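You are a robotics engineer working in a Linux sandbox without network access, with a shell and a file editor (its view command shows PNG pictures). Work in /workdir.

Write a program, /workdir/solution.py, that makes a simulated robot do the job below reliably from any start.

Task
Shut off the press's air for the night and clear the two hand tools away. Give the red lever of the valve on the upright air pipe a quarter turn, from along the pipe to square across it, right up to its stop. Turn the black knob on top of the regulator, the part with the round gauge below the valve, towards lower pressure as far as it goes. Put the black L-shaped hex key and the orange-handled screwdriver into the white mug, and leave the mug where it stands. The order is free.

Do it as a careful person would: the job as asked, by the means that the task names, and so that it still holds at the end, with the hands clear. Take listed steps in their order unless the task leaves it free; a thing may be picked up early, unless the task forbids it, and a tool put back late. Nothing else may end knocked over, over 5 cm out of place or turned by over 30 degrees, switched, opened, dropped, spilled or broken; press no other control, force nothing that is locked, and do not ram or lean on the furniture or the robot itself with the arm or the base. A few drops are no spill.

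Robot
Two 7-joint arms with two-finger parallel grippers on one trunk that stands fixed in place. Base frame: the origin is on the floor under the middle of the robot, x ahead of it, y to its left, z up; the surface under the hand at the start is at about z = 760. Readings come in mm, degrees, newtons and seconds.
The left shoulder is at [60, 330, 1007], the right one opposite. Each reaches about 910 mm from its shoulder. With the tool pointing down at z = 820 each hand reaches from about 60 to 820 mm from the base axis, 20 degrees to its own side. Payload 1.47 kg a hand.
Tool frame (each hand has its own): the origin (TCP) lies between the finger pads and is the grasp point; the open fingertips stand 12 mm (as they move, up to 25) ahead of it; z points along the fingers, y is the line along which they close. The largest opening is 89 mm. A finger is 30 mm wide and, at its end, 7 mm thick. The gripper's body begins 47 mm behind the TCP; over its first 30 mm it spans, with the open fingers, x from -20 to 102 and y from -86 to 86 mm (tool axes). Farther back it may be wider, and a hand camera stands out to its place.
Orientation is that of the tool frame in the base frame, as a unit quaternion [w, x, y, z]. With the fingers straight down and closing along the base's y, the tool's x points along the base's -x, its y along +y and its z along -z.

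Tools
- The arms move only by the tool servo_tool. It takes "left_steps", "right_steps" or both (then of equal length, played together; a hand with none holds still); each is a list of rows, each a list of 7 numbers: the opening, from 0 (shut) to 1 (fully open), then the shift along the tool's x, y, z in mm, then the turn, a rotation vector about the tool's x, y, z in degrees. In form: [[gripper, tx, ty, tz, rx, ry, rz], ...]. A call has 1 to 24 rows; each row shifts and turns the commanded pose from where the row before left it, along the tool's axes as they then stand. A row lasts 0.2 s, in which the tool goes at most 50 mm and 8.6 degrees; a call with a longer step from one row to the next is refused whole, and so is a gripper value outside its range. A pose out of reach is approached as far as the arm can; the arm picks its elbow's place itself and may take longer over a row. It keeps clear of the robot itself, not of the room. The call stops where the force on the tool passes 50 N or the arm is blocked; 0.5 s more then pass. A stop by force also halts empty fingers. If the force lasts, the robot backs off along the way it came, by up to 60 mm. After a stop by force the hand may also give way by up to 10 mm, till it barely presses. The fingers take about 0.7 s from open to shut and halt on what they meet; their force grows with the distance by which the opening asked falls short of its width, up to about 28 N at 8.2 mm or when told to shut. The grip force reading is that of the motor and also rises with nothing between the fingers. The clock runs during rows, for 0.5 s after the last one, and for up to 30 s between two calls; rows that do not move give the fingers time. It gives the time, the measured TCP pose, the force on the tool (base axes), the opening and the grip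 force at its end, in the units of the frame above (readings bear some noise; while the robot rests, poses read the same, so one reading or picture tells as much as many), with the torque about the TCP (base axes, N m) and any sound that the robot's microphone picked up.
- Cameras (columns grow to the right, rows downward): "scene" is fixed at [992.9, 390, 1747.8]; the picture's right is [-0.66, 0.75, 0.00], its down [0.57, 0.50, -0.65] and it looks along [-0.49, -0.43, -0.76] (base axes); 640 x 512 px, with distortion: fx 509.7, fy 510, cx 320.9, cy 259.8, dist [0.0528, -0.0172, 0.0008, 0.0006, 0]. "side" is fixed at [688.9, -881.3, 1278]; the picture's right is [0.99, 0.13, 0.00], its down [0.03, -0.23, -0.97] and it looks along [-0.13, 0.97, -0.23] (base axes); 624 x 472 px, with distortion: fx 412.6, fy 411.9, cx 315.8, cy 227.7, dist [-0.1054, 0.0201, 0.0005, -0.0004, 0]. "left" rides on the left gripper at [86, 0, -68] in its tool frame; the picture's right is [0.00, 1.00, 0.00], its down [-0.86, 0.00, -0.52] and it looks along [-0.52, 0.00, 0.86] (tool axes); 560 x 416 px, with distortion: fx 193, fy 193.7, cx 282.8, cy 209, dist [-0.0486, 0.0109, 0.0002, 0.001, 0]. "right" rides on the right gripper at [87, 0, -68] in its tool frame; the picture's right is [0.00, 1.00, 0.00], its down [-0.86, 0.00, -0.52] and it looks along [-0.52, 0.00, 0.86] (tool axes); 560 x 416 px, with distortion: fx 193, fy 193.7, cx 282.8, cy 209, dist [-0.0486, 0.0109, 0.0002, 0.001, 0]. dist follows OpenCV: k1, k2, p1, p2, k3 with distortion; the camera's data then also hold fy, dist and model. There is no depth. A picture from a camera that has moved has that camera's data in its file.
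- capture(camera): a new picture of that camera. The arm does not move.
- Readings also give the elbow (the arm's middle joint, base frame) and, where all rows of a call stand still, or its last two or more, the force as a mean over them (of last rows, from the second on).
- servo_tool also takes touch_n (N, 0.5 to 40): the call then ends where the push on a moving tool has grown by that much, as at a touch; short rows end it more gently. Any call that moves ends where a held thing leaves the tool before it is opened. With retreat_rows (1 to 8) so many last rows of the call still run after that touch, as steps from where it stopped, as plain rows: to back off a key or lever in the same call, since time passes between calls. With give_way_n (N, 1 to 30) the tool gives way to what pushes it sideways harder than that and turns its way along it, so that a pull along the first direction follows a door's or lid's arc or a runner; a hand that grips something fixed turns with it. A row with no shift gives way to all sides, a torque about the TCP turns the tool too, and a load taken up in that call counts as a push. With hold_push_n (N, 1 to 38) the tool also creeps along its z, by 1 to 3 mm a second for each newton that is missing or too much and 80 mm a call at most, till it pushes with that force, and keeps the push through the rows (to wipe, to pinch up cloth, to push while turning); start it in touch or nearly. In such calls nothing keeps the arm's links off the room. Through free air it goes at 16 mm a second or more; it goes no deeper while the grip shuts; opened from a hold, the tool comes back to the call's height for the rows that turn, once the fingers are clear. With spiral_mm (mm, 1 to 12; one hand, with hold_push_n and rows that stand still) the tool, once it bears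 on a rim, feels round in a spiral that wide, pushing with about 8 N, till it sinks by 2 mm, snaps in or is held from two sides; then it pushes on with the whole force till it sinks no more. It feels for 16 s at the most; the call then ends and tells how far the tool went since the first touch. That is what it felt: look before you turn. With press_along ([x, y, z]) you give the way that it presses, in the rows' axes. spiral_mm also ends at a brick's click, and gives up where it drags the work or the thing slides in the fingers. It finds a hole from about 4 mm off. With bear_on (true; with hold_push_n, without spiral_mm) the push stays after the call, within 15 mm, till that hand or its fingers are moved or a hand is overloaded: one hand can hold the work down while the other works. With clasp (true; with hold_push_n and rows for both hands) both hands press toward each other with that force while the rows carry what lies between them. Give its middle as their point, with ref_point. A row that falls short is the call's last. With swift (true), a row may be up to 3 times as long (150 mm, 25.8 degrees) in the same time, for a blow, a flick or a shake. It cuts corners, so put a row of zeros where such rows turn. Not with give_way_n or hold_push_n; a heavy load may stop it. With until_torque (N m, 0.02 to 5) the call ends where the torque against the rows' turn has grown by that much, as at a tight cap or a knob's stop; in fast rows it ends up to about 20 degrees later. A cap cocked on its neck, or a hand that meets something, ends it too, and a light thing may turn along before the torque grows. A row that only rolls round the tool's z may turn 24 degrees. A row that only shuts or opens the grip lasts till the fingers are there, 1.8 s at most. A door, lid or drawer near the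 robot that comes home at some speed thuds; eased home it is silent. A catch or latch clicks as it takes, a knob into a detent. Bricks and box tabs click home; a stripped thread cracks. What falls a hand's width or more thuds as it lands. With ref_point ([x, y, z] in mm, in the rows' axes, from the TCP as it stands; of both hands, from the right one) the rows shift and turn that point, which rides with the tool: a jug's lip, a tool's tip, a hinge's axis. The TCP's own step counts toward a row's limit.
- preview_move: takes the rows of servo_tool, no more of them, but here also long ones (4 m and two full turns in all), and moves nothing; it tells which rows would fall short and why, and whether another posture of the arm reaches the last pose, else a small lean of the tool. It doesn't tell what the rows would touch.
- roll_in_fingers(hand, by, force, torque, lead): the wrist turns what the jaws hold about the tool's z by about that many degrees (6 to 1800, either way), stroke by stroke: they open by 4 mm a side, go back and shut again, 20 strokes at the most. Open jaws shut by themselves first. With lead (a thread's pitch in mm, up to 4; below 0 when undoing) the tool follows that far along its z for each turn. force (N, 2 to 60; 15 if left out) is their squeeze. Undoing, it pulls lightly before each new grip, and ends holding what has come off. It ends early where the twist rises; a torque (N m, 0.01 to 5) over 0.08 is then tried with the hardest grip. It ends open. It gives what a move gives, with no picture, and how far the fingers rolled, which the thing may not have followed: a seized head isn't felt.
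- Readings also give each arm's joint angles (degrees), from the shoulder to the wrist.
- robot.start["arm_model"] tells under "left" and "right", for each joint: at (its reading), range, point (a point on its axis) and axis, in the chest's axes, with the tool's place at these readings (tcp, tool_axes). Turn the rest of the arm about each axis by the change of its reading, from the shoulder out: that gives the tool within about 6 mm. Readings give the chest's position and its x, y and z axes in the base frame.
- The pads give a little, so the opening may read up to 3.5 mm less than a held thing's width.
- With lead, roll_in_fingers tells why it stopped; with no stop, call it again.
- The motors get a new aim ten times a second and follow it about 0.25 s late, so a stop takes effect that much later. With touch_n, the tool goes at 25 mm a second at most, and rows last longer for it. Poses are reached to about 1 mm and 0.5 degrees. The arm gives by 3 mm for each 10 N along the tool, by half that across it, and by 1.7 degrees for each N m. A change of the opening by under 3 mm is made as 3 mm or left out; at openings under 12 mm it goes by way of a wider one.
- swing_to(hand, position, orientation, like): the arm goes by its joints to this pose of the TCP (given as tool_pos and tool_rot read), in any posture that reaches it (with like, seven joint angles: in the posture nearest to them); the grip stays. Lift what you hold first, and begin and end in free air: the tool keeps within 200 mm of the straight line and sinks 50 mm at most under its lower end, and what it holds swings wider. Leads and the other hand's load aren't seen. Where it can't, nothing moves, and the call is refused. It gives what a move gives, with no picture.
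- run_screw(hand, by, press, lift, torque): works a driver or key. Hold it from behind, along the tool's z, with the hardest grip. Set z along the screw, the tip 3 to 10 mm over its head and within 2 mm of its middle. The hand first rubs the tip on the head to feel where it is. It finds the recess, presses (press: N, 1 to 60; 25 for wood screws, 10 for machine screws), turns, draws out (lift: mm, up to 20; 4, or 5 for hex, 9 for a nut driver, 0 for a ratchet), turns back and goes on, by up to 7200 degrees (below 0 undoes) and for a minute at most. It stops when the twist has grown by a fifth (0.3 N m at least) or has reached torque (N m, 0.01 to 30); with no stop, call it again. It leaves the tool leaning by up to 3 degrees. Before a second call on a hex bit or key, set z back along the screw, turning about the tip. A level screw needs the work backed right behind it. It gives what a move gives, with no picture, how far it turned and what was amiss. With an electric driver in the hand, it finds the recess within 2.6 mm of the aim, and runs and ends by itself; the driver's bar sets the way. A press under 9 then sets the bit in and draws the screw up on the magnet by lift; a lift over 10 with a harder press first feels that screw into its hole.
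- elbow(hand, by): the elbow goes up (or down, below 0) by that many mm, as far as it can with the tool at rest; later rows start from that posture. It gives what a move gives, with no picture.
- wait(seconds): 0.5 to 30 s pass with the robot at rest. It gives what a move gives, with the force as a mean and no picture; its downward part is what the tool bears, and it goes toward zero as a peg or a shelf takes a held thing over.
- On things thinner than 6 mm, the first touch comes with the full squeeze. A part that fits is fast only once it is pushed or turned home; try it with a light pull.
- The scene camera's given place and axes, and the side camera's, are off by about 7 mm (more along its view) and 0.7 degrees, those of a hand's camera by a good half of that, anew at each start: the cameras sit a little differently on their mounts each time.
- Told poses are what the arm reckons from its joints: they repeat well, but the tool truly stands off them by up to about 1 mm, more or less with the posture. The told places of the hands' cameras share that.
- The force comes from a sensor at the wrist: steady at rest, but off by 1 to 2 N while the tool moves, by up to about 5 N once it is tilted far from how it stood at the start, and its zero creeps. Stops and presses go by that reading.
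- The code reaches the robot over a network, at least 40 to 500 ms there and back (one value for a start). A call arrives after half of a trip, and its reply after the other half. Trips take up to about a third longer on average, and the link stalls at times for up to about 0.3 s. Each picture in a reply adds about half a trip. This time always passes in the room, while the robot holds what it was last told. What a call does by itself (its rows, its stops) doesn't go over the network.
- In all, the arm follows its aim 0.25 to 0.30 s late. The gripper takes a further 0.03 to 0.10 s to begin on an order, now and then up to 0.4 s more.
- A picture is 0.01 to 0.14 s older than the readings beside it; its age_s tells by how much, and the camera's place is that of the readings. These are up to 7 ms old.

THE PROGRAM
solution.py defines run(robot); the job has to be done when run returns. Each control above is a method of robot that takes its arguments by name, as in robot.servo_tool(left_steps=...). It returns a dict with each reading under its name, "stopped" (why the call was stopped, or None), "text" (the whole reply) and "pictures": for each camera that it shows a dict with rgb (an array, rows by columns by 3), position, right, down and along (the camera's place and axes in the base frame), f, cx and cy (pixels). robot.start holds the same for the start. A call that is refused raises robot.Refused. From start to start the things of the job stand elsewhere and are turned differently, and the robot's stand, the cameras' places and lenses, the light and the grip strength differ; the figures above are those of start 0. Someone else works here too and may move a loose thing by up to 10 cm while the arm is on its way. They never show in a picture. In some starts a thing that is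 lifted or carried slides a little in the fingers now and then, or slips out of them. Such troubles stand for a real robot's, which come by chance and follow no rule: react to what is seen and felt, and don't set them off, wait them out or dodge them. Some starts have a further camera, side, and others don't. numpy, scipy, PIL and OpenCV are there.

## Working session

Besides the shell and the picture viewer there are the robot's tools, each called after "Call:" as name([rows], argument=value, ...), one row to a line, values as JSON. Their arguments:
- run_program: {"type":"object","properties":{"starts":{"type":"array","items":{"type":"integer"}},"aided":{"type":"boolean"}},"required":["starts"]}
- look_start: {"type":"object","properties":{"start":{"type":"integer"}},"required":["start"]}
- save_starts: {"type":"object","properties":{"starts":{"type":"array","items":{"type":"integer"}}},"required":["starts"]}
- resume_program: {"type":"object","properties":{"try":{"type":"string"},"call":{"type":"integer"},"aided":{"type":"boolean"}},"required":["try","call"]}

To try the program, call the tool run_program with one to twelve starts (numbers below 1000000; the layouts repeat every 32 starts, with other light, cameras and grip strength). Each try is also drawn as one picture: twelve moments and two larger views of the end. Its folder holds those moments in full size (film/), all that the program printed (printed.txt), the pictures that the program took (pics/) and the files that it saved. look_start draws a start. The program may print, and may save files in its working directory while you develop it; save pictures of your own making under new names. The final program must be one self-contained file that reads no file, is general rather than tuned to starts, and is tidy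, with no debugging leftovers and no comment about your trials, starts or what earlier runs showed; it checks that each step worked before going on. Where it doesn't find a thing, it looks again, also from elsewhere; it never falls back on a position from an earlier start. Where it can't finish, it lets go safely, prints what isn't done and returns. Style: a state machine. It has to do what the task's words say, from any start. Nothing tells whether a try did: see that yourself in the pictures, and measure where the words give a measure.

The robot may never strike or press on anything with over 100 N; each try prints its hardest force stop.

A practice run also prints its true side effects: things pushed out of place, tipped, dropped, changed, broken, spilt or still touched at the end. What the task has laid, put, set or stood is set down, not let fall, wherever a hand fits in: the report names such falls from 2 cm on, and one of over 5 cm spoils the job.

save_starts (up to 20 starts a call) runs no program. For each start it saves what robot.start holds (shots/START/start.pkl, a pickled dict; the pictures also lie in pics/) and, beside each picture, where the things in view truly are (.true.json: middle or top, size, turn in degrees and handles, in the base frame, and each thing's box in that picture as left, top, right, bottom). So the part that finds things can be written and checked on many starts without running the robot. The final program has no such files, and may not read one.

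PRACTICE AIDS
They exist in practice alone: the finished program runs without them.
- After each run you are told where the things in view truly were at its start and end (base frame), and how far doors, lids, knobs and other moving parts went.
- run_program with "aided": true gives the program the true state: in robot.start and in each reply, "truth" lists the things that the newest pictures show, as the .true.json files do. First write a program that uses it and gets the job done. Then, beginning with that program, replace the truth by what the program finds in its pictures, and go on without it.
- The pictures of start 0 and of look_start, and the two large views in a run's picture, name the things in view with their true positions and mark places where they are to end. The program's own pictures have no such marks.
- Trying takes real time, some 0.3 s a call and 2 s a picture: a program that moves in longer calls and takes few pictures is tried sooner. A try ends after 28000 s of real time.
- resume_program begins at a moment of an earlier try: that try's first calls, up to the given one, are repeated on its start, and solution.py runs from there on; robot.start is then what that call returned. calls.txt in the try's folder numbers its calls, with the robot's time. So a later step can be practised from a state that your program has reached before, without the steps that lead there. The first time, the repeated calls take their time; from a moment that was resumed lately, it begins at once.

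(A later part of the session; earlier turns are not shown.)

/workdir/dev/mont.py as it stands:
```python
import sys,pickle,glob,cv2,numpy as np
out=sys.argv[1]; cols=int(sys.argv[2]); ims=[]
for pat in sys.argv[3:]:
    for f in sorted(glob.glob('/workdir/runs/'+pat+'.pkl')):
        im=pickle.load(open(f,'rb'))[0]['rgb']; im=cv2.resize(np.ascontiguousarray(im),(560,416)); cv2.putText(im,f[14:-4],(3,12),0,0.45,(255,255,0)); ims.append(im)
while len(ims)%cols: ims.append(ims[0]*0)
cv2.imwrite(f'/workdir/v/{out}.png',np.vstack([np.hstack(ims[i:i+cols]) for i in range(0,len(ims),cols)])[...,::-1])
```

```bash
cd /workdir; for s in 18 25 2 21; do echo == $s; grep -v '^ *$' runs/019_start$s/printed.txt | cut -c1-230 | tail -42; done
```

```text
== 18
t=37 fetchhex | right [496.3, -139.6, 787.9] F [-0.5, -0.5, 2.9] T [0.02, 0.04, 0.0] w 6.0 26.9  
t=38 released | right [496.5, -139.6, 788.3] F [-0.6, -0.8, 3.5] T [-0.02, 0.01, 0.0] w 12.8 0.2  
t=52 pressed [0.5 0.4 0.4] | right [538.3, -115.4, 785.3] F [-4.0, -1.9, 8.3] T [-0.04, 0.04, 0.0] w 23.6 0.0  
t=53 shut | right [539.6, -114.9, 785.2] F [-1.4, -0.9, 9.4] T [0.04, -0.04, -0.01] w 6.5 27.2  
      moved hex key [513.0, -120.0, 762.0] 22.0 0
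t=56 prop | right [537.9, -128.7, 789.5] F [0.2, 0.1, 1.3] T [0.03, -0.04, -0.01] w 0.0 21.7 stopped in row 9 (right hand): the held thing left the tool; the comma 
      moved hex key [512.0, -115.0, 762.0] 22.0 0
t=57 released | right [537.7, -128.9, 790.2] F [-0.4, -0.3, 2.1] T [0.06, -0.01, -0.01] w 12.8 0.0  
PROP 1 [ 37.2 -16.5  -7.7] -0.0 9.9 68.0
t=69 pressed [-0.1 -0.5  0.3] | right [537.1, -121.8, 785.2] F [-3.5, -1.9, 8.3] T [-0.02, 0.13, -0.01] w 23.6 0.5  
t=70 shut | right [538.0, -121.3, 785.1] F [-2.0, -1.1, 8.7] T [-0.06, 0.25, -0.06] w 6.5 26.7  
      moved hex key [491.0, -101.0, 773.0] -46.0 10
t=79 prop | right [497.5, -129.0, 791.8] F [0.0, -0.3, 0.3] T [0.03, -0.02, -0.01] w 6.5 27.3  
t=80 released | right [497.1, -129.5, 791.4] F [-0.1, -0.2, 0.0] T [0.03, -0.02, -0.01] w 12.8 0.1  
PROP 1 [-1.6  1.1  0.4] 10.3 9.9 0.0
t=92 down [ 0.4 -0.8  0.2] | right [450.8, -82.8, 792.1] F [-0.4, -0.4, 0.1] T [0.05, -0.04, 0.02] w 19.6 0.0  
t=93 shut | right [450.7, -82.8, 792.0] F [-0.5, -0.2, -0.1] T [0.02, -0.07, 0.02] w 6.0 27.0  
      moved hex key [489.0, -101.0, 890.0] -46.0 12
t=95 lifted | right [449.8, -81.8, 912.3] F [-0.3, -0.5, -0.1] T [0.08, -0.02, 0.02] w 6.0 27.1  
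   inhand lifted [ 27.8 -14.3  36.7] want [ 28.9 -15.3  36.3] handle [20.9  0.7 30.4] 12
      moved hex key [296.0, 71.0, 926.0] -20.0 77
t=99 over | right [294.8, 55.3, 972.6] F [-0.1, -0.2, -0.4] T [0.01, -0.01, -0.04] w 6.0 26.6  
   inhand over [ 27.8 -14.7  37.8] want [ 28.9 -15.3  36.3] handle [20.4  0.5 31. ] 77
      moved hex key [295.0, 71.0, 828.0] -21.0 77
t=104 inside [-0.1  0.5 -0.2] | right [294.7, 55.7, 874.3] F [-0.1, -0.1, 0.0] T [-0.01, -0.05, -0.02] w 6.0 27.0  
   inhand inside [ 27.7 -14.4  37.4] want [ 28.9 -15.3  36.3] handle [20.3  0.8 30.6] 77
      moved hex key [292.0, 70.0, 814.0] -13.0 78
t=106 released | right [294.8, 55.7, 874.6] F [-0.2, -0.1, 0.2] T [-0.01, -0.06, -0.03] w 12.8 0.1  
PUT [292.0, 70.0, 814.0] 78 [766.0, 861.0] off [-16.  11.] h [-0.94  0.34  0.  ] mug moved [0. 0.]
t=126 pressed [-0.5  0.5  0.4] | right [446.7, -122.0, 785.3] F [-3.9, -3.4, 11.4] T [-0.04, 0.05, -0.01] w 24.0 0.7  
t=127 shut | right [447.2, -121.2, 784.9] F [-3.3, 0.5, 10.4] T [0.0, 0.07, 0.0] w 6.0 26.9  
      moved cross screwdriver [440.0, -134.0, 775.0] 28.0 65
t=129 lifted | right [447.0, -122.4, 897.8] F [-0.1, -0.3, 0.0] T [0.02, -0.02, -0.01] w 0.0 22.2 stopped in row 7 (right hand): the held thing left the tool; the comma 
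   inhand lifted [-11.9   6.4 122.8] want [-29.9   0.   14.4] handle [-69.1   4.4 120.7] 65
SETBACK lost
t=141 pressed [0.3 0.1 0.4] | right [466.7, -119.9, 785.3] F [-4.7, -2.9, 10.2] T [0.08, 0.0, 0.01] w 24.0 0.9  
      moved cross screwdriver [441.0, -137.0, 775.0] 25.0 76
t=143 shut | right [467.6, -118.7, 785.1] F [-1.7, -0.4, 8.3] T [0.04, 0.04, -0.04] w 5.5 27.4  
      moved cross screwdriver [479.0, 11.0, 769.0] -21.0 164
t=145 lifted | right [465.5, -119.9, 904.6] F [-0.3, -0.3, 0.0] T [0.03, -0.06, -0.01] w 0.0 20.1 stopped in row 7 (right hand): the held thing left the tool; the comma 
   inhand lifted [  69.8 -107.3  137.1] want [-29.9  -0.   14.4] handle [  31.3 -147.9  129.9] 173
SETBACK lost
== 25
t=209 pressed [-0.1  0.4 -0.8] | right [559.8, -186.7, 784.1] F [-4.1, -1.5, 9.4] T [-0.05, 0.23, 0.02] w 24.0 1.5  
t=210 shut | right [561.2, -186.8, 783.9] F [-0.1, -0.9, 6.6] T [0.04, 0.12, 0.02] w 6.5 26.5  
      moved hex key [569.0, -213.0, 774.0] 151.0 11
      moved cross screwdriver [570.0, -268.0, 780.0] 81.0 23
t=214 prop | right [555.6, -189.4, 790.0] F [-0.1, -0.2, -1.3] T [0.02, -0.03, 0.01] w 6.5 26.9  
      moved hex key [571.0, -213.0, 762.0] 152.0 0
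      moved cross screwdriver [573.0, -267.0, 775.0] 78.0 22
t=215 released | right [555.4, -189.2, 789.9] F [-0.2, -0.3, -0.6] T [0.05, -0.04, 0.02] w 12.8 0.1  
PROP 1 [ 2.1  1.7 -7.7] -0.0 9.9 1.0
t=228 pressed [ 0.3  0.3 -0.6] | right [559.9, -189.3, 784.3] F [-3.2, -1.3, 7.3] T [0.04, 0.16, 0.02] w 24.0 0.8  
t=229 shut | right [560.8, -189.5, 784.3] F [-1.7, -1.1, 8.0] T [0.01, 0.06, 0.04] w 6.5 27.1  
      moved hex key [571.0, -214.0, 776.0] 153.0 18
      moved cross screwdriver [574.0, -270.0, 780.0] 84.0 23
t=233 prop | right [556.9, -191.4, 790.7] F [-0.2, -0.5, -1.2] T [0.07, -0.04, 0.02] w 5.6 26.7  
      moved hex key [572.0, -216.0, 762.0] 154.0 0
      moved cross screwdriver [577.0, -268.0, 775.0] 81.0 22
t=234 released | right [556.9, -191.4, 790.9] F [-0.1, -0.2, -0.2] T [0.04, -0.03, 0.02] w 12.8 0.2  
PROP 1 [-0.1  0.7 -7.7] -0.0 9.9 1.0
t=247 pressed [-0.1  0.1 -0.8] | right [559.7, -192.9, 784.1] F [-3.5, -1.2, 7.7] T [0.0, 0.12, 0.01] w 24.0 0.6  
t=248 shut | right [561.2, -193.3, 784.1] F [0.3, -1.4, 5.9] T [0.04, 0.14, 0.01] w 6.5 26.9  
      moved hex key [573.0, -216.0, 773.0] 156.0 10
      moved cross screwdriver [578.0, -271.0, 780.0] 86.0 23
t=253 prop | right [557.1, -193.1, 790.1] F [-0.2, -0.3, -1.1] T [0.07, -0.04, 0.02] w 6.5 27.3  
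      moved hex key [575.0, -218.0, 762.0] 156.0 0
      moved cross screwdriver [581.0, -270.0, 775.0] 83.0 22
t=254 released | right [557.3, -193.1, 790.4] F [0.0, -0.2, -0.5] T [0.03, -0.02, 0.01] w 12.8 0.1  
PROP 1 [ 1.7 -0.3 -7.7] -0.0 9.9 0.0
t=269 pressed [ 0.2 -0.  -0.8] | right [584.8, -240.3, 784.1] F [-3.3, -1.6, 7.6] T [0.04, 0.08, 0.02] w 24.8 1.2  
      moved cross screwdriver [584.0, -270.0, 775.0] 82.0 22
t=271 shut | right [585.3, -239.8, 783.7] F [-1.7, -0.4, 8.2] T [0.0, 0.01, 0.02] w 6.0 27.5  
      moved cross screwdriver [582.0, -271.0, 896.0] 82.0 22
t=273 lifted | right [583.9, -240.8, 904.8] F [0.3, -0.2, -1.7] T [0.06, 0.03, 0.0] w 6.0 27.2  
   inhand lifted [-29.2   1.7   8.8] want [-29.9  -0.   14.4] handle [-85.8   0.5   8.7] 22
      moved cross screwdriver [317.0, -51.0, 978.0] 129.0 86
t=278 over | right [320.8, -56.2, 1008.9] F [-0.6, 0.0, -2.0] T [0.1, 0.1, -0.05] w 6.0 26.8  
   inhand over [-30.2   1.7   8.9] want [-29.9  -0.   14.4] handle [-86.5   0.7   8.9] 86
      moved cross screwdriver [329.0, -62.0, 869.0] 129.0 85
t=284 inside [-2.  -0.8 -1.5] | right [333.1, -67.3, 900.3] F [-1.1, 0.4, -0.6] T [0.1, 0.14, -0.03] w 6.0 26.9 stopped in row 4 (right hand): the force on the tool changed by as muc 
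   inhand inside [-30.6   1.6   9.2] want [-29.9  -0.   14.4] handle [-86.8   0.6   9.1] 85
      moved cross screwdriver [311.0, -54.0, 861.0] 153.0 63
t=285 released | right [333.9, -66.6, 900.3] F [-0.6, 0.4, -1.1] T [0.1, 0.11, 0.0] w 24.0 0.1  
PUT [311.0, -54.0, 861.0] 63 [762.0, 960.0] off [-21.  11.] h [-0.77  0.64  0.  ] mug moved [0. 0.]
== 2
      moved hex key [741.0, 74.0, 889.0] 105.0 171
t=132 lifted | left [733.2, 32.2, 909.8] F [-0.2, 0.0, -0.8] T [-0.01, -0.04, 0.0] w 5.6 26.4  
   inhand lifted [-37.7 -15.4  22.4] want [-37.5 -13.6  24.3] handle [-28.8  -0.9  17.3] 170
      moved hex key [331.0, 146.0, 925.0] 14.0 103
t=138 over | left [333.9, 163.6, 969.4] F [0.1, -0.2, -0.3] T [0.02, 0.01, -0.04] w 5.6 26.5  
   inhand over [-38.1 -14.3  25.1] want [-37.5 -13.6  24.3] handle [-28.9   0.8  20.1] 103
      moved hex key [331.0, 146.0, 828.0] 14.0 103
t=145 inside [-0.4  0.6  0.5] | left [333.5, 163.4, 871.9] F [-0.2, 0.3, -0.2] T [-0.02, -0.02, 0.05] w 5.6 27.0  
   inhand inside [-37.8 -14.3  24.6] want [-37.5 -13.6  24.3] handle [-28.6   0.9  19.5] 103
      moved hex key [325.0, 147.0, 813.0] 8.0 103
t=146 released | left [333.5, 163.5, 872.0] F [-0.2, 0.1, 0.2] T [0.01, -0.04, 0.03] w 12.8 0.0  
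PUT [325.0, 147.0, 813.0] 103 [766.0, 860.0] off [-19. -11.] h [-0.94 -0.34  0.  ] mug moved [0. 0.]
t=181 pressed [ 0.7 -0.3 -0.6] | left [698.3, 51.4, 784.3] F [-2.2, 1.3, 5.4] T [0.0, 0.15, -0.02] w 24.0 0.4  
t=182 shut | left [698.3, 52.0, 784.1] F [-0.3, 1.8, 6.1] T [-0.02, 0.11, -0.01] w 6.0 27.3  
      moved cross screwdriver [668.0, 44.0, 896.0] 17.0 1
t=184 lifted | left [697.0, 52.2, 905.0] F [-0.1, -0.1, -1.5] T [0.02, -0.04, -0.01] w 6.0 26.9  
   inhand lifted [-30.1  -0.5   8. ] want [-29.9  -0.   14.4] handle [-86.7   0.2   7. ] 1
      moved cross screwdriver [703.0, 29.0, 772.0] 16.0 101
t=186 over | left [656.0, 62.9, 915.7] F [-0.2, 0.0, 0.1] T [0.01, -0.03, 0.01] w 0.0 20.9 stopped in row 4 (left hand): the held thing left the tool; the comman 
   inhand over [ 40.5   5.5 149.5] want [-29.9  -0.   14.4] handle [-14.1  19.8 146.5] 101
SETBACK lost
t=199 pressed [ 0.6 -0.2 -0.9] | left [728.1, 39.9, 789.5] F [-1.1, 1.1, 5.7] T [0.05, 0.16, -0.01] w 24.0 0.4  
t=201 shut | left [728.1, 41.3, 787.5] F [-1.9, 2.7, 4.2] T [0.0, 0.06, -0.06] w 6.0 27.2  
      moved cross screwdriver [710.0, 28.0, 772.0] 12.0 101
t=202 lifted | left [726.6, 40.2, 866.3] F [0.0, 0.0, -0.2] T [0.0, 0.01, -0.01] w 0.0 22.6 stopped in row 5 (left hand): the held thing left the tool; the comman 
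   inhand lifted [-38.4  -9.2  88.1] want [-30.3   0.4  14.3] handle [-92.2 -12.9  71.8] 101
SETBACK lost
t=216 pressed [ 0.2  0.1 -0.2] | left [736.9, 33.8, 787.3] F [-3.3, 1.4, 6.5] T [0.12, 0.15, 0.01] w 24.0 1.0  
      moved cross screwdriver [711.0, 24.0, 772.0] 9.0 108
t=217 shut | left [737.7, 33.9, 786.9] F [-1.0, 0.8, 6.5] T [0.07, 0.13, 0.0] w 6.0 27.4  
      moved cross screwdriver [710.0, 24.0, 892.0] 9.0 110
t=219 lifted | left [736.4, 33.1, 906.9] F [0.1, 0.2, -0.8] T [-0.01, -0.01, -0.02] w 6.0 27.4  
   inhand lifted [-30.2   3.5   9. ] want [-30.3   0.   10.9] handle [-84.4   0.7  -8.4] 110
      moved cross screwdriver [347.0, 161.0, 981.0] -174.0 94
t=228 over | left [363.4, 169.3, 1009.6] F [-0.2, -0.3, -0.6] T [0.02, -0.03, -0.02] w 5.6 27.0  
   inhand over [-32.    4.   10.8] want [-30.3   0.   10.9] handle [-85.6   0.4  -5.8] 94
      moved cross screwdriver [350.0, 165.0, 869.0] -174.0 94
t=235 inside [-0.5 -1.2 -1.8] | left [366.9, 172.8, 897.1] F [-0.2, -0.3, 0.1] T [-0.04, 0.02, 0.01] w 5.6 27.2 stopped in row 4 (left hand): the force on the tool changed by as much 
   inhand inside [-31.5   4.7  11. ] want [-30.3   0.   10.9] handle [-85.9   0.5  -6.6] 94
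      moved cross screwdriver [355.0, 170.0, 868.0] 134.0 93
t=237 released | left [367.0, 174.0, 897.1] F [-0.1, 0.0, -0.2] T [-0.02, 0.01, 0.01] w 24.0 0.1  
PUT [354.0, 169.0, 868.0] 93 [766.0, 971.0] off [10. 11.] h [-0.77 -0.64  0.  ] mug moved [0. 0.]
== 21
t=114 prop | right [468.2, -280.1, 791.5] F [0.2, -0.1, -0.4] T [0.02, 0.04, 0.0] w 6.4 27.1  
      moved hex key [478.0, -306.0, 770.0] 144.0 10
t=115 released | right [468.2, -280.0, 791.6] F [0.3, 0.1, -0.1] T [-0.01, 0.06, 0.0] w 12.8 0.1  
PROP 1 [-1.3  0.8 -0.1] 9.7 9.9 0.0
t=131 down [0.4 0.  0. ] | right [519.5, -313.1, 791.0] F [-0.1, 0.2, -0.2] T [-0.01, 0.01, 0.0] w 20.4 0.1  
t=132 shut | right [519.6, -313.1, 791.4] F [-0.1, -0.1, -0.2] T [-0.01, 0.04, 0.01] w 5.6 26.4  
      moved hex key [478.0, -308.0, 891.0] 146.0 9
t=134 lifted | right [519.2, -313.3, 912.3] F [0.1, 0.0, -0.6] T [0.0, 0.02, -0.01] w 5.6 26.2  
   inhand lifted [-36.5  15.   25. ] want [-37.5  13.6  24.3] handle [-26.8   0.1  19.7] 10
      moved hex key [530.0, -235.0, 772.0] 109.0 168
t=137 over | right [497.0, -285.4, 918.7] F [0.2, 0.1, -0.5] T [0.0, 0.05, -0.01] w 0.0 20.4 stopped in row 5 (right hand): the held thing left the tool; the comma 
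   inhand over [  8.7 -59.4 146.8] want [-37.5  13.6  24.3] handle [  2.7 -42.7 144.6] 168
SETBACK lost
t=153 down [ 0.1 -1.3  5. ] | right [525.4, -279.1, 798.5] F [0.2, 0.0, -0.1] T [0.01, 0.04, 0.0] w 19.6 0.1 stopped in row 1 (right hand): the force on the tool changed by as muc 
t=155 shut | right [523.9, -279.1, 798.3] F [0.5, -0.2, 1.0] T [0.15, -0.01, -0.04] w 5.6 27.3  
      moved hex key [530.0, -234.0, 884.0] 107.0 164
t=158 lifted | right [523.9, -278.4, 912.3] F [0.1, -0.4, -0.9] T [0.08, 0.02, 0.0] w 5.2 26.2  
   inhand lifted [-32.5 -13.9  39.5] want [-32.8 -13.4  32.9] handle [-25.8   0.5  30.8] 164
      moved hex key [347.0, -83.0, 920.0] -89.0 105
t=167 over | right [364.3, -92.9, 970.1] F [0.1, -0.7, -0.6] T [0.14, 0.02, -0.02] w 5.2 26.1  
   inhand over [-34.1 -13.9  40.7] want [-32.8 -13.4  32.9] handle [-26.7  -0.6  31.4] 105
      moved hex key [347.0, -82.0, 820.0] -89.0 104
t=174 inside [-0.8 -0.2 -0.8] | right [364.2, -93.1, 872.5] F [-0.3, -0.6, -0.7] T [0.13, 0.01, -0.05] w 5.2 26.2  
   inhand inside [-34.6 -13.4  42.4] want [-32.8 -13.4  32.9] handle [-28.4  -0.4  31.5] 104
      moved hex key [350.0, -80.0, 814.0] -97.0 102
t=176 released | right [364.2, -93.1, 872.7] F [-0.4, -0.6, -0.5] T [0.14, 0.0, -0.06] w 12.8 0.1  
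PUT [350.0, -80.0, 814.0] 102 [766.0, 861.0] off [-9. 23.] h [-0.17  0.98  0.  ] mug moved [0. 0.]
t=212 pressed [ 0.5 -0.2  0.7] | right [512.6, -276.2, 788.5] F [-2.0, -1.2, 7.9] T [-0.01, 0.2, 0.01] w 23.6 0.0  
t=214 shut | right [512.7, -275.2, 788.0] F [-1.4, 0.7, 8.0] T [0.04, 0.16, 0.0] w 6.0 27.3  
      moved cross screwdriver [530.0, -250.0, 895.0] -125.0 0
t=216 lifted | right [511.0, -276.4, 907.7] F [0.2, -0.4, -0.9] T [0.05, 0.05, 0.0] w 6.0 27.6  
   inhand lifted [28.6  0.5 20.1] want [27.8 -0.  24.8] handle [83.   0.4 33.4] 0
      moved cross screwdriver [339.0, -76.0, 974.0] 121.0 79
t=224 over | right [342.0, -80.1, 1009.0] F [-0.5, -0.9, -1.5] T [0.16, 0.02, -0.11] w 6.0 27.3  
   inhand over [29.6  0.6 19.3] want [27.8 -0.  24.8] handle [84.1 -0.1 32.6] 79
      moved cross screwdriver [353.0, -100.0, 869.0] 121.0 79
t=232 inside [-1.   1.  -0.7] | right [356.0, -104.3, 903.5] F [-0.8, -1.1, -0.3] T [0.12, 0.06, -0.13] w 6.0 27.6 stopped in row 4 (right hand): the force on the tool changed by as muc 
   inhand inside [29.1  0.4 19.3] want [27.8 -0.  24.8] handle [84.2  0.6 33.5] 79
      moved hex key [353.0, -81.0, 814.0] -118.0 101
      moved cross screwdriver [349.0, -81.0, 864.0] 113.0 67
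t=234 released | right [356.1, -104.3, 903.5] F [-0.5, -0.7, -0.6] T [0.15, 0.04, -0.1] w 24.0 0.0  
PUT [349.0, -81.0, 864.0] 67 [763.0, 965.0] off [-10.  22.] h [-0.5   0.87  0.  ] mug moved [0. 0.]
```

```bash
cd /workdir && for s in 2 10 18 25 26 27 21 24; do echo == $s; grep -E 'PUT|SETBACK|inside \[|inhand' runs/019_start$s/printed.txt | cut -c1-170 | tail -12; done
```

```text
== 2
   inhand inside [-37.8 -14.3  24.6] want [-37.5 -13.6  24.3] handle [-28.6   0.9  19.5] 103
PUT [325.0, 147.0, 813.0] 103 [766.0, 860.0] off [-19. -11.] h [-0.94 -0.34  0.  ] mug moved [0. 0.]
   inhand lifted [-30.1  -0.5   8. ] want [-29.9  -0.   14.4] handle [-86.7   0.2   7. ] 1
   inhand over [ 40.5   5.5 149.5] want [-29.9  -0.   14.4] handle [-14.1  19.8 146.5] 101
SETBACK lost
   inhand lifted [-38.4  -9.2  88.1] want [-30.3   0.4  14.3] handle [-92.2 -12.9  71.8] 101
SETBACK lost
   inhand lifted [-30.2   3.5   9. ] want [-30.3   0.   10.9] handle [-84.4   0.7  -8.4] 110
   inhand over [-32.    4.   10.8] want [-30.3   0.   10.9] handle [-85.6   0.4  -5.8] 94
t=235 inside [-0.5 -1.2 -1.8] | left [366.9, 172.8, 897.1] F [-0.2, -0.3, 0.1] T [-0.04, 0.02, 0.01] w 5.6 27.2 stopped in row 4 (left hand): the force on the tool change
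   inhand inside [-31.5   4.7  11. ] want [-30.3   0.   10.9] handle [-85.9   0.5  -6.6] 94
PUT [354.0, 169.0, 868.0] 93 [766.0, 971.0] off [10. 11.] h [-0.77 -0.64  0.  ] mug moved [0. 0.]
== 10
   inhand lifted [ 30.  -15.4  36.6] want [ 29.1 -15.3  36.9] handle [21.9  0.1 31.9] 10
   inhand over [ 28.5 -15.1  37.1] want [ 29.1 -15.3  36.9] handle [20.7  0.  32.1] 78
t=112 inside [-0.2 -0.3  0.3] | left [317.0, 151.8, 875.4] F [0.1, 0.2, -0.2] T [-0.03, 0.03, 0.01] w 6.0 27.4  
   inhand inside [ 29.7 -15.3  37.2] want [ 29.1 -15.3  36.9] handle [21.2 -0.3 31.5] 78
PUT [304.0, 156.0, 814.0] 79 [766.0, 862.0] off [-16.  -9.] h [-0.77 -0.64  0.  ] mug moved [0. 0.]
   inhand lifted [-30.3  -0.8   9.7] want [-29.9  -0.   14.4] handle [-86.7  -0.9   8.6] 1
   inhand over [-30.5  -0.2   8.9] want [-29.9  -0.   14.4] handle [-86.7  -0.2   7.7] 78
t=158 inside [-0.2 -0.5 -1.1] | left [321.0, 163.0, 899.5] F [0.1, 0.1, -0.5] T [-0.04, 0.04, -0.02] w 6.0 27.2 stopped in row 4 (left hand): the force on the tool change
   inhand inside [-30.4  -0.6   8.9] want [-29.9  -0.   14.4] handle [-86.7  -0.1   6.9] 77
PUT [299.0, 155.0, 863.0] 69 [761.0, 964.0] off [-21. -10.] h [-0.5  -0.87  0.  ] mug moved [0. 0.]
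== 18
   inhand lifted [ 27.8 -14.3  36.7] want [ 28.9 -15.3  36.3] handle [20.9  0.7 30.4] 12
   inhand over [ 27.8 -14.7  37.8] want [ 28.9 -15.3  36.3] handle [20.4  0.5 31. ] 77
t=104 inside [-0.1  0.5 -0.2] | right [294.7, 55.7, 874.3] F [-0.1, -0.1, 0.0] T [-0.01, -0.05, -0.02] w 6.0 27.0  
   inhand inside [ 27.7 -14.4  37.4] want [ 28.9 -15.3  36.3] handle [20.3  0.8 30.6] 77
PUT [292.0, 70.0, 814.0] 78 [766.0, 861.0] off [-16.  11.] h [-0.94  0.34  0.  ] mug moved [0. 0.]
   inhand lifted [-11.9   6.4 122.8] want [-29.9   0.   14.4] handle [-69.1   4.4 120.7] 65
SETBACK lost
   inhand lifted [  69.8 -107.3  137.1] want [-29.9  -0.   14.4] handle [  31.3 -147.9  129.9] 173
SETBACK lost
== 25
   inhand lifted [-29.2   1.7   8.8] want [-29.9  -0.   14.4] handle [-85.8   0.5   8.7] 22
   inhand over [-30.2   1.7   8.9] want [-29.9  -0.   14.4] handle [-86.5   0.7   8.9] 86
t=284 inside [-2.  -0.8 -1.5] | right [333.1, -67.3, 900.3] F [-1.1, 0.4, -0.6] T [0.1, 0.14, -0.03] w 6.0 26.9 stopped in row 4 (right hand): the force on the tool chang
   inhand inside [-30.6   1.6   9.2] want [-29.9  -0.   14.4] handle [-86.8   0.6   9.1] 85
PUT [311.0, -54.0, 861.0] 63 [762.0, 960.0] off [-21.  11.] h [-0.77  0.64  0.  ] mug moved [0. 0.]
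== 26
   inhand lifted [ 26.9 -14.3  40.1] want [ 27.2 -13.5  41.4] handle [21.2 -0.3 32.1] 12
   inhand over [ 25.7 -14.3  42.5] want [ 27.2 -13.5  41.4] handle [21.6 -0.9 32.1] 78
t=96 inside [-0.4 -0.3 -0.2] | left [404.7, 117.9, 876.2] F [0.1, 0.2, -0.5] T [0.11, -0.02, 0.07] w 5.2 26.7  
   inhand inside [ 25.3 -14.   42.7] want [ 27.2 -13.5  41.4] handle [20.9  0.3 31.2] 78
PUT [404.0, 101.0, 811.0] 113 [764.0, 858.0] off [-4. -6.] h [0.5  0.87 0.  ] mug moved [0. 0.]
   inhand lifted [-30.4   0.    9.4] want [-29.9  -0.   14.4] handle [-87.   -0.4   8.4] 1
   inhand over [-31.5   0.5   8.8] want [-29.9  -0.   14.4] handle [-87.5  -0.6   9. ] 78
t=131 inside [-0.7  2.7  0.3] | left [403.9, 111.2, 900.9] F [0.1, 0.3, 0.2] T [0.24, -0.07, 0.1] w 6.0 27.3 stopped in row 4 (left hand): the force on the tool changed b
   inhand inside [-31.8   0.6   9.1] want [-29.9  -0.   14.4] handle [-87.9   0.7   8.4] 78
PUT [411.0, 128.0, 865.0] 70 [763.0, 967.0] off [ 3. 21.] h [0.17 0.98 0.  ] mug moved [0. 0.]
== 27
   inhand over [ 29.6 -14.6  36.5] want [ 29.1 -15.3  36.9] handle [21.2  0.5 30.8] 78
t=77 inside [-0.1 -0.   0.1] | right [382.0, 105.4, 875.2] F [0.2, -0.2, -1.2] T [0.09, -0.06, 0.04] w 6.0 26.8  
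   inhand inside [ 29.6 -15.6  36.9] want [ 29.1 -15.3  36.9] handle [21.2 -0.5 31.2] 77
PUT [396.0, 101.0, 814.0] 81 [766.0, 863.0] off [17.  9.] h [0.77 0.64 0.  ] mug moved [0. 0.]
   inhand lifted [-29.    0.1  10. ] want [-29.9   0.   14.4] handle [-85.7   0.4   8.9] 2
   inhand over [-102.3   61.5  140.1] want [-29.9   0.   14.4] handle [-146.7   59.7  104.5] 101
SETBACK lost
   inhand lifted [-30.2   4.3  13. ] want [-29.9  -0.   14.4] handle [-86.    0.3   6. ] 114
   inhand over [-31.    4.6  12.6] want [-29.9  -0.   14.4] handle [-87.3   0.4   5.3] 100
t=145 inside [ 0.1  1.  -1.9] | right [370.1, 95.1, 898.7] F [1.0, -0.5, 1.1] T [-0.04, -0.05, 0.11] w 5.6 27.2 stopped in row 4 (right hand): the force on the tool chang
   inhand inside [-31.    4.   12.2] want [-29.9  -0.   14.4] handle [-87.1   0.9   5.7] 100
PUT [371.0, 117.0, 859.0] 101 [759.0, 960.0] off [-8. 25.] h [-0.17  0.98  0.  ] mug moved [0. 0.]
== 21
   inhand over [  8.7 -59.4 146.8] want [-37.5  13.6  24.3] handle [  2.7 -42.7 144.6] 168
SETBACK lost
   inhand lifted [-32.5 -13.9  39.5] want [-32.8 -13.4  32.9] handle [-25.8   0.5  30.8] 164
   inhand over [-34.1 -13.9  40.7] want [-32.8 -13.4  32.9] handle [-26.7  -0.6  31.4] 105
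t=174 inside [-0.8 -0.2 -0.8] | right [364.2, -93.1, 872.5] F [-0.3, -0.6, -0.7] T [0.13, 0.01, -0.05] w 5.2 26.2  
   inhand inside [-34.6 -13.4  42.4] want [-32.8 -13.4  32.9] handle [-28.4  -0.4  31.5] 104
PUT [350.0, -80.0, 814.0] 102 [766.0, 861.0] off [-9. 23.] h [-0.17  0.98  0.  ] mug moved [0. 0.]
   inhand lifted [28.6  0.5 20.1] want [27.8 -0.  24.8] handle [83.   0.4 33.4] 0
   inhand over [29.6  0.6 19.3] want [27.8 -0.  24.8] handle [84.1 -0.1 32.6] 79
t=232 inside [-1.   1.  -0.7] | right [356.0, -104.3, 903.5] F [-0.8, -1.1, -0.3] T [0.12, 0.06, -0.13] w 6.0 27.6 stopped in row 4 (right hand): the force on the tool ch
   inhand inside [29.1  0.4 19.3] want [27.8 -0.  24.8] handle [84.2  0.6 33.5] 79
PUT [349.0, -81.0, 864.0] 67 [763.0, 965.0] off [-10.  22.] h [-0.5   0.87  0.  ] mug moved [0. 0.]
== 24
   inhand lifted [ 27.2 -15.3  39.4] want [ 27.2 -13.5  41.4] handle [21.5 -1.  31.4] 12
   inhand over [ 27.5 -14.4  40.2] want [ 27.2 -13.5  41.4] handle [21.1 -0.5 31.8] 77
t=64 inside [-0.3  0.  -0.1] | left [362.7, 142.2, 876.3] F [0.7, -0.7, -0.1] T [0.07, 0.07, 0.06] w 5.7 27.1  
   inhand inside [ 27.1 -14.6  39.9] want [ 27.2 -13.5  41.4] handle [21.7  0.2 32. ] 77
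PUT [378.0, 147.0, 813.0] 75 [766.0, 861.0] off [13. 16.] h [0.5  0.87 0.  ] mug moved [0. 0.]
   inhand lifted [-30.2   0.5   6.1] want [-30.3   0.   10.9] handle [-85.8   0.4  -5.7] 2
   inhand over [-30.4  -0.3   6.1] want [-30.3   0.   10.9] handle [-86.3   0.2  -5.6] 91
t=108 inside [-1.   2.  -1.5] | left [354.4, 106.8, 897.4] F [0.9, 1.3, -0.5] T [0.2, -0.13, 0.02] w 6.1 27.1 stopped in row 4 (left hand): the force on the tool changed 
   inhand inside [-30.5   0.2   5.7] want [-30.3   0.   10.9] handle [-86.2  -0.2  -6.3] 91
PUT [356.0, 115.0, 868.0] 93 [766.0, 971.0] off [ -9. -16.] h [0.17 0.98 0.  ] mug moved [0. 0.]
```

```bash
cd /workdir && grep -v '^ *$' runs/019_start25/printed.txt | cut -c1-200 | head -40; ls runs/019_start25 | head -40; python dev/mont.py m1 3 '019_start25/0[4-9]*'
```

```text
      moved hex key [621.0, -80.0, 762.0] 109.0 0
      moved mug [348.0, -75.0, 807.0] -32.0 0
      moved cross screwdriver [816.0, -189.0, 775.0] 53.0 0
t=30 pressed [ 0.2 -0.5 -1.4] | right [832.5, -167.8, 787.5] F [-1.8, -1.4, 4.9] T [0.15, 0.06, 0.04] w 24.0 0.8  
t=32 shut | right [831.8, -165.8, 787.2] F [-4.2, 0.3, 6.1] T [0.16, 0.07, 0.02] w 6.5 27.6  
      moved cross screwdriver [561.0, -243.0, 776.0] 53.0 1
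t=36 fetchscr | right [577.9, -221.0, 788.1] F [-0.3, -0.4, -1.8] T [0.14, -0.11, 0.0] w 6.5 26.8  
t=37 released | right [577.9, -221.0, 788.1] F [-0.4, -0.5, -0.9] T [0.13, -0.1, -0.01] w 24.0 0.1  
t=52 pressed [ 0.7  0.2 -1. ] | right [629.3, -55.0, 783.9] F [-2.5, -1.6, 6.2] T [-0.01, 0.15, 0.02] w 24.0 1.2  
t=53 shut | right [629.0, -54.8, 783.9] F [-1.8, -1.4, 6.4] T [0.09, 0.08, 0.03] w 6.5 27.8  
      moved hex key [602.0, -99.0, 762.0] 114.0 0
t=55 prop | right [603.2, -76.6, 788.1] F [0.6, 0.1, 0.6] T [0.03, 0.01, 0.0] w 0.0 21.3 stopped in row 4 (right hand): the held thing left the tool; the comma 
      moved hex key [609.0, -96.0, 762.0] 114.0 0
t=56 released | right [603.2, -76.6, 788.8] F [0.3, -0.2, 2.0] T [0.06, 0.0, -0.01] w 12.8 0.1  
PROP 1 [28.6 97.6 -7.7] -0.0 9.9 -14.0
t=69 pressed [ 0.2  0.3 -0.9] | right [613.6, -70.3, 784.0] F [-2.3, -1.8, 6.8] T [0.02, 0.19, 0.02] w 24.5 1.6  
t=70 shut | right [614.3, -69.6, 784.0] F [-1.4, -0.8, 7.7] T [0.04, 0.03, 0.07] w 6.5 27.4  
      moved hex key [591.0, -136.0, 762.0] 123.0 0
t=73 prop | right [593.9, -132.0, 807.7] F [-0.2, 0.0, -0.1] T [0.0, -0.04, 0.01] w 0.0 22.9 stopped in row 8 (right hand): the held thing left the tool; the comma 
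t=74 released | right [594.1, -131.9, 807.9] F [0.1, -0.2, 0.0] T [0.03, 0.02, 0.0] w 12.8 0.0  
PROP 24 [10.5 59.7 -7.7] -0.0 9.9 -5.0
t=92 pressed [ 0.1  0.4 -0.6] | right [592.5, -109.7, 784.3] F [-2.7, -1.3, 7.0] T [0.0, 0.19, 0.04] w 24.5 2.3  
t=94 shut | right [593.8, -109.6, 784.3] F [-0.6, -1.3, 6.2] T [0.13, 0.06, 0.01] w 6.5 27.5  
      moved hex key [586.0, -204.0, 773.0] 158.0 10
      moved cross screwdriver [544.0, -267.0, 780.0] 60.0 5
t=100 prop | right [568.7, -181.2, 790.8] F [0.1, -0.4, -0.5] T [0.08, 0.03, 0.01] w 6.5 27.3  
      moved hex key [588.0, -205.0, 762.0] 159.0 0
      moved cross screwdriver [546.0, -267.0, 776.0] 59.0 1
t=101 released | right [568.8, -181.3, 790.9] F [0.3, -0.3, -0.3] T [0.04, 0.03, 0.01] w 12.8 0.0  
PROP 1 [ 2.6 -0.1 -7.7] -0.0 9.9 1.0
t=115 pressed [ 1.   0.2 10.1] | right [574.9, -183.0, 795.0] F [-2.6, -0.8, 6.6] T [-0.09, -0.02, -0.06] w 24.8 1.2  
      moved cross screwdriver [554.0, -266.0, 776.0] 59.0 22
t=116 shut | right [573.4, -183.1, 791.2] F [-0.1, -0.6, -0.4] T [0.09, -0.02, 0.0] w 0.0 22.7  
t=116 prop | right [573.4, -183.1, 791.2] F [-0.1, -0.6, -0.4] T [0.09, -0.02, 0.0] w 0.0 22.7  
t=117 released | right [573.4, -183.1, 791.2] F [0.1, -0.4, -0.2] T [0.07, 0.01, 0.01] w 12.8 0.0  
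PROP 1 [23.2 21.1 -7.7] -0.0 9.9 -5.0
t=130 pressed [ 0.   0.5 -0.6] | right [573.9, -182.7, 784.3] F [-3.1, -1.2, 7.5] T [-0.02, 0.18, 0.03] w 24.0 0.7  
t=131 shut | right [574.9, -182.6, 784.1] F [-1.4, -0.7, 8.0] T [0.12, 0.19, 0.02] w 6.5 27.4  
      moved hex key [572.0, -220.0, 773.0] 149.0 10
      moved cross screwdriver [554.0, -267.0, 780.0] 67.0 23
01_survey.pkl
02_survey.pkl
03_survey.pkl
04_fetch0scr.pkl
05_fetchscr1.pkl
06_prop0.pkl
07_prop1.pkl
08_prop0.pkl
09_prop1.pkl
10_prop0.pkl
11_prop1.pkl
12_prop0.pkl
13_prop1.pkl
14_prop0.pkl
15_prop1.pkl
16_prop0.pkl
17_prop1.pkl
18_prop0.pkl
19_prop1.pkl
20_prop0.pkl
21_prop1.pkl
22_prop0.pkl
23_prop1.pkl
24_prop0.pkl
25_prop1.pkl
26_prop0.pkl
27_prop1.pkl
28_pickscr.pkl
29_liftedscr.pkl
30_overscr.pkl
31_insidescr.pkl
32_mugscr.pkl
calls.txt
film
film.png
pics
printed.txt
solution.py
```

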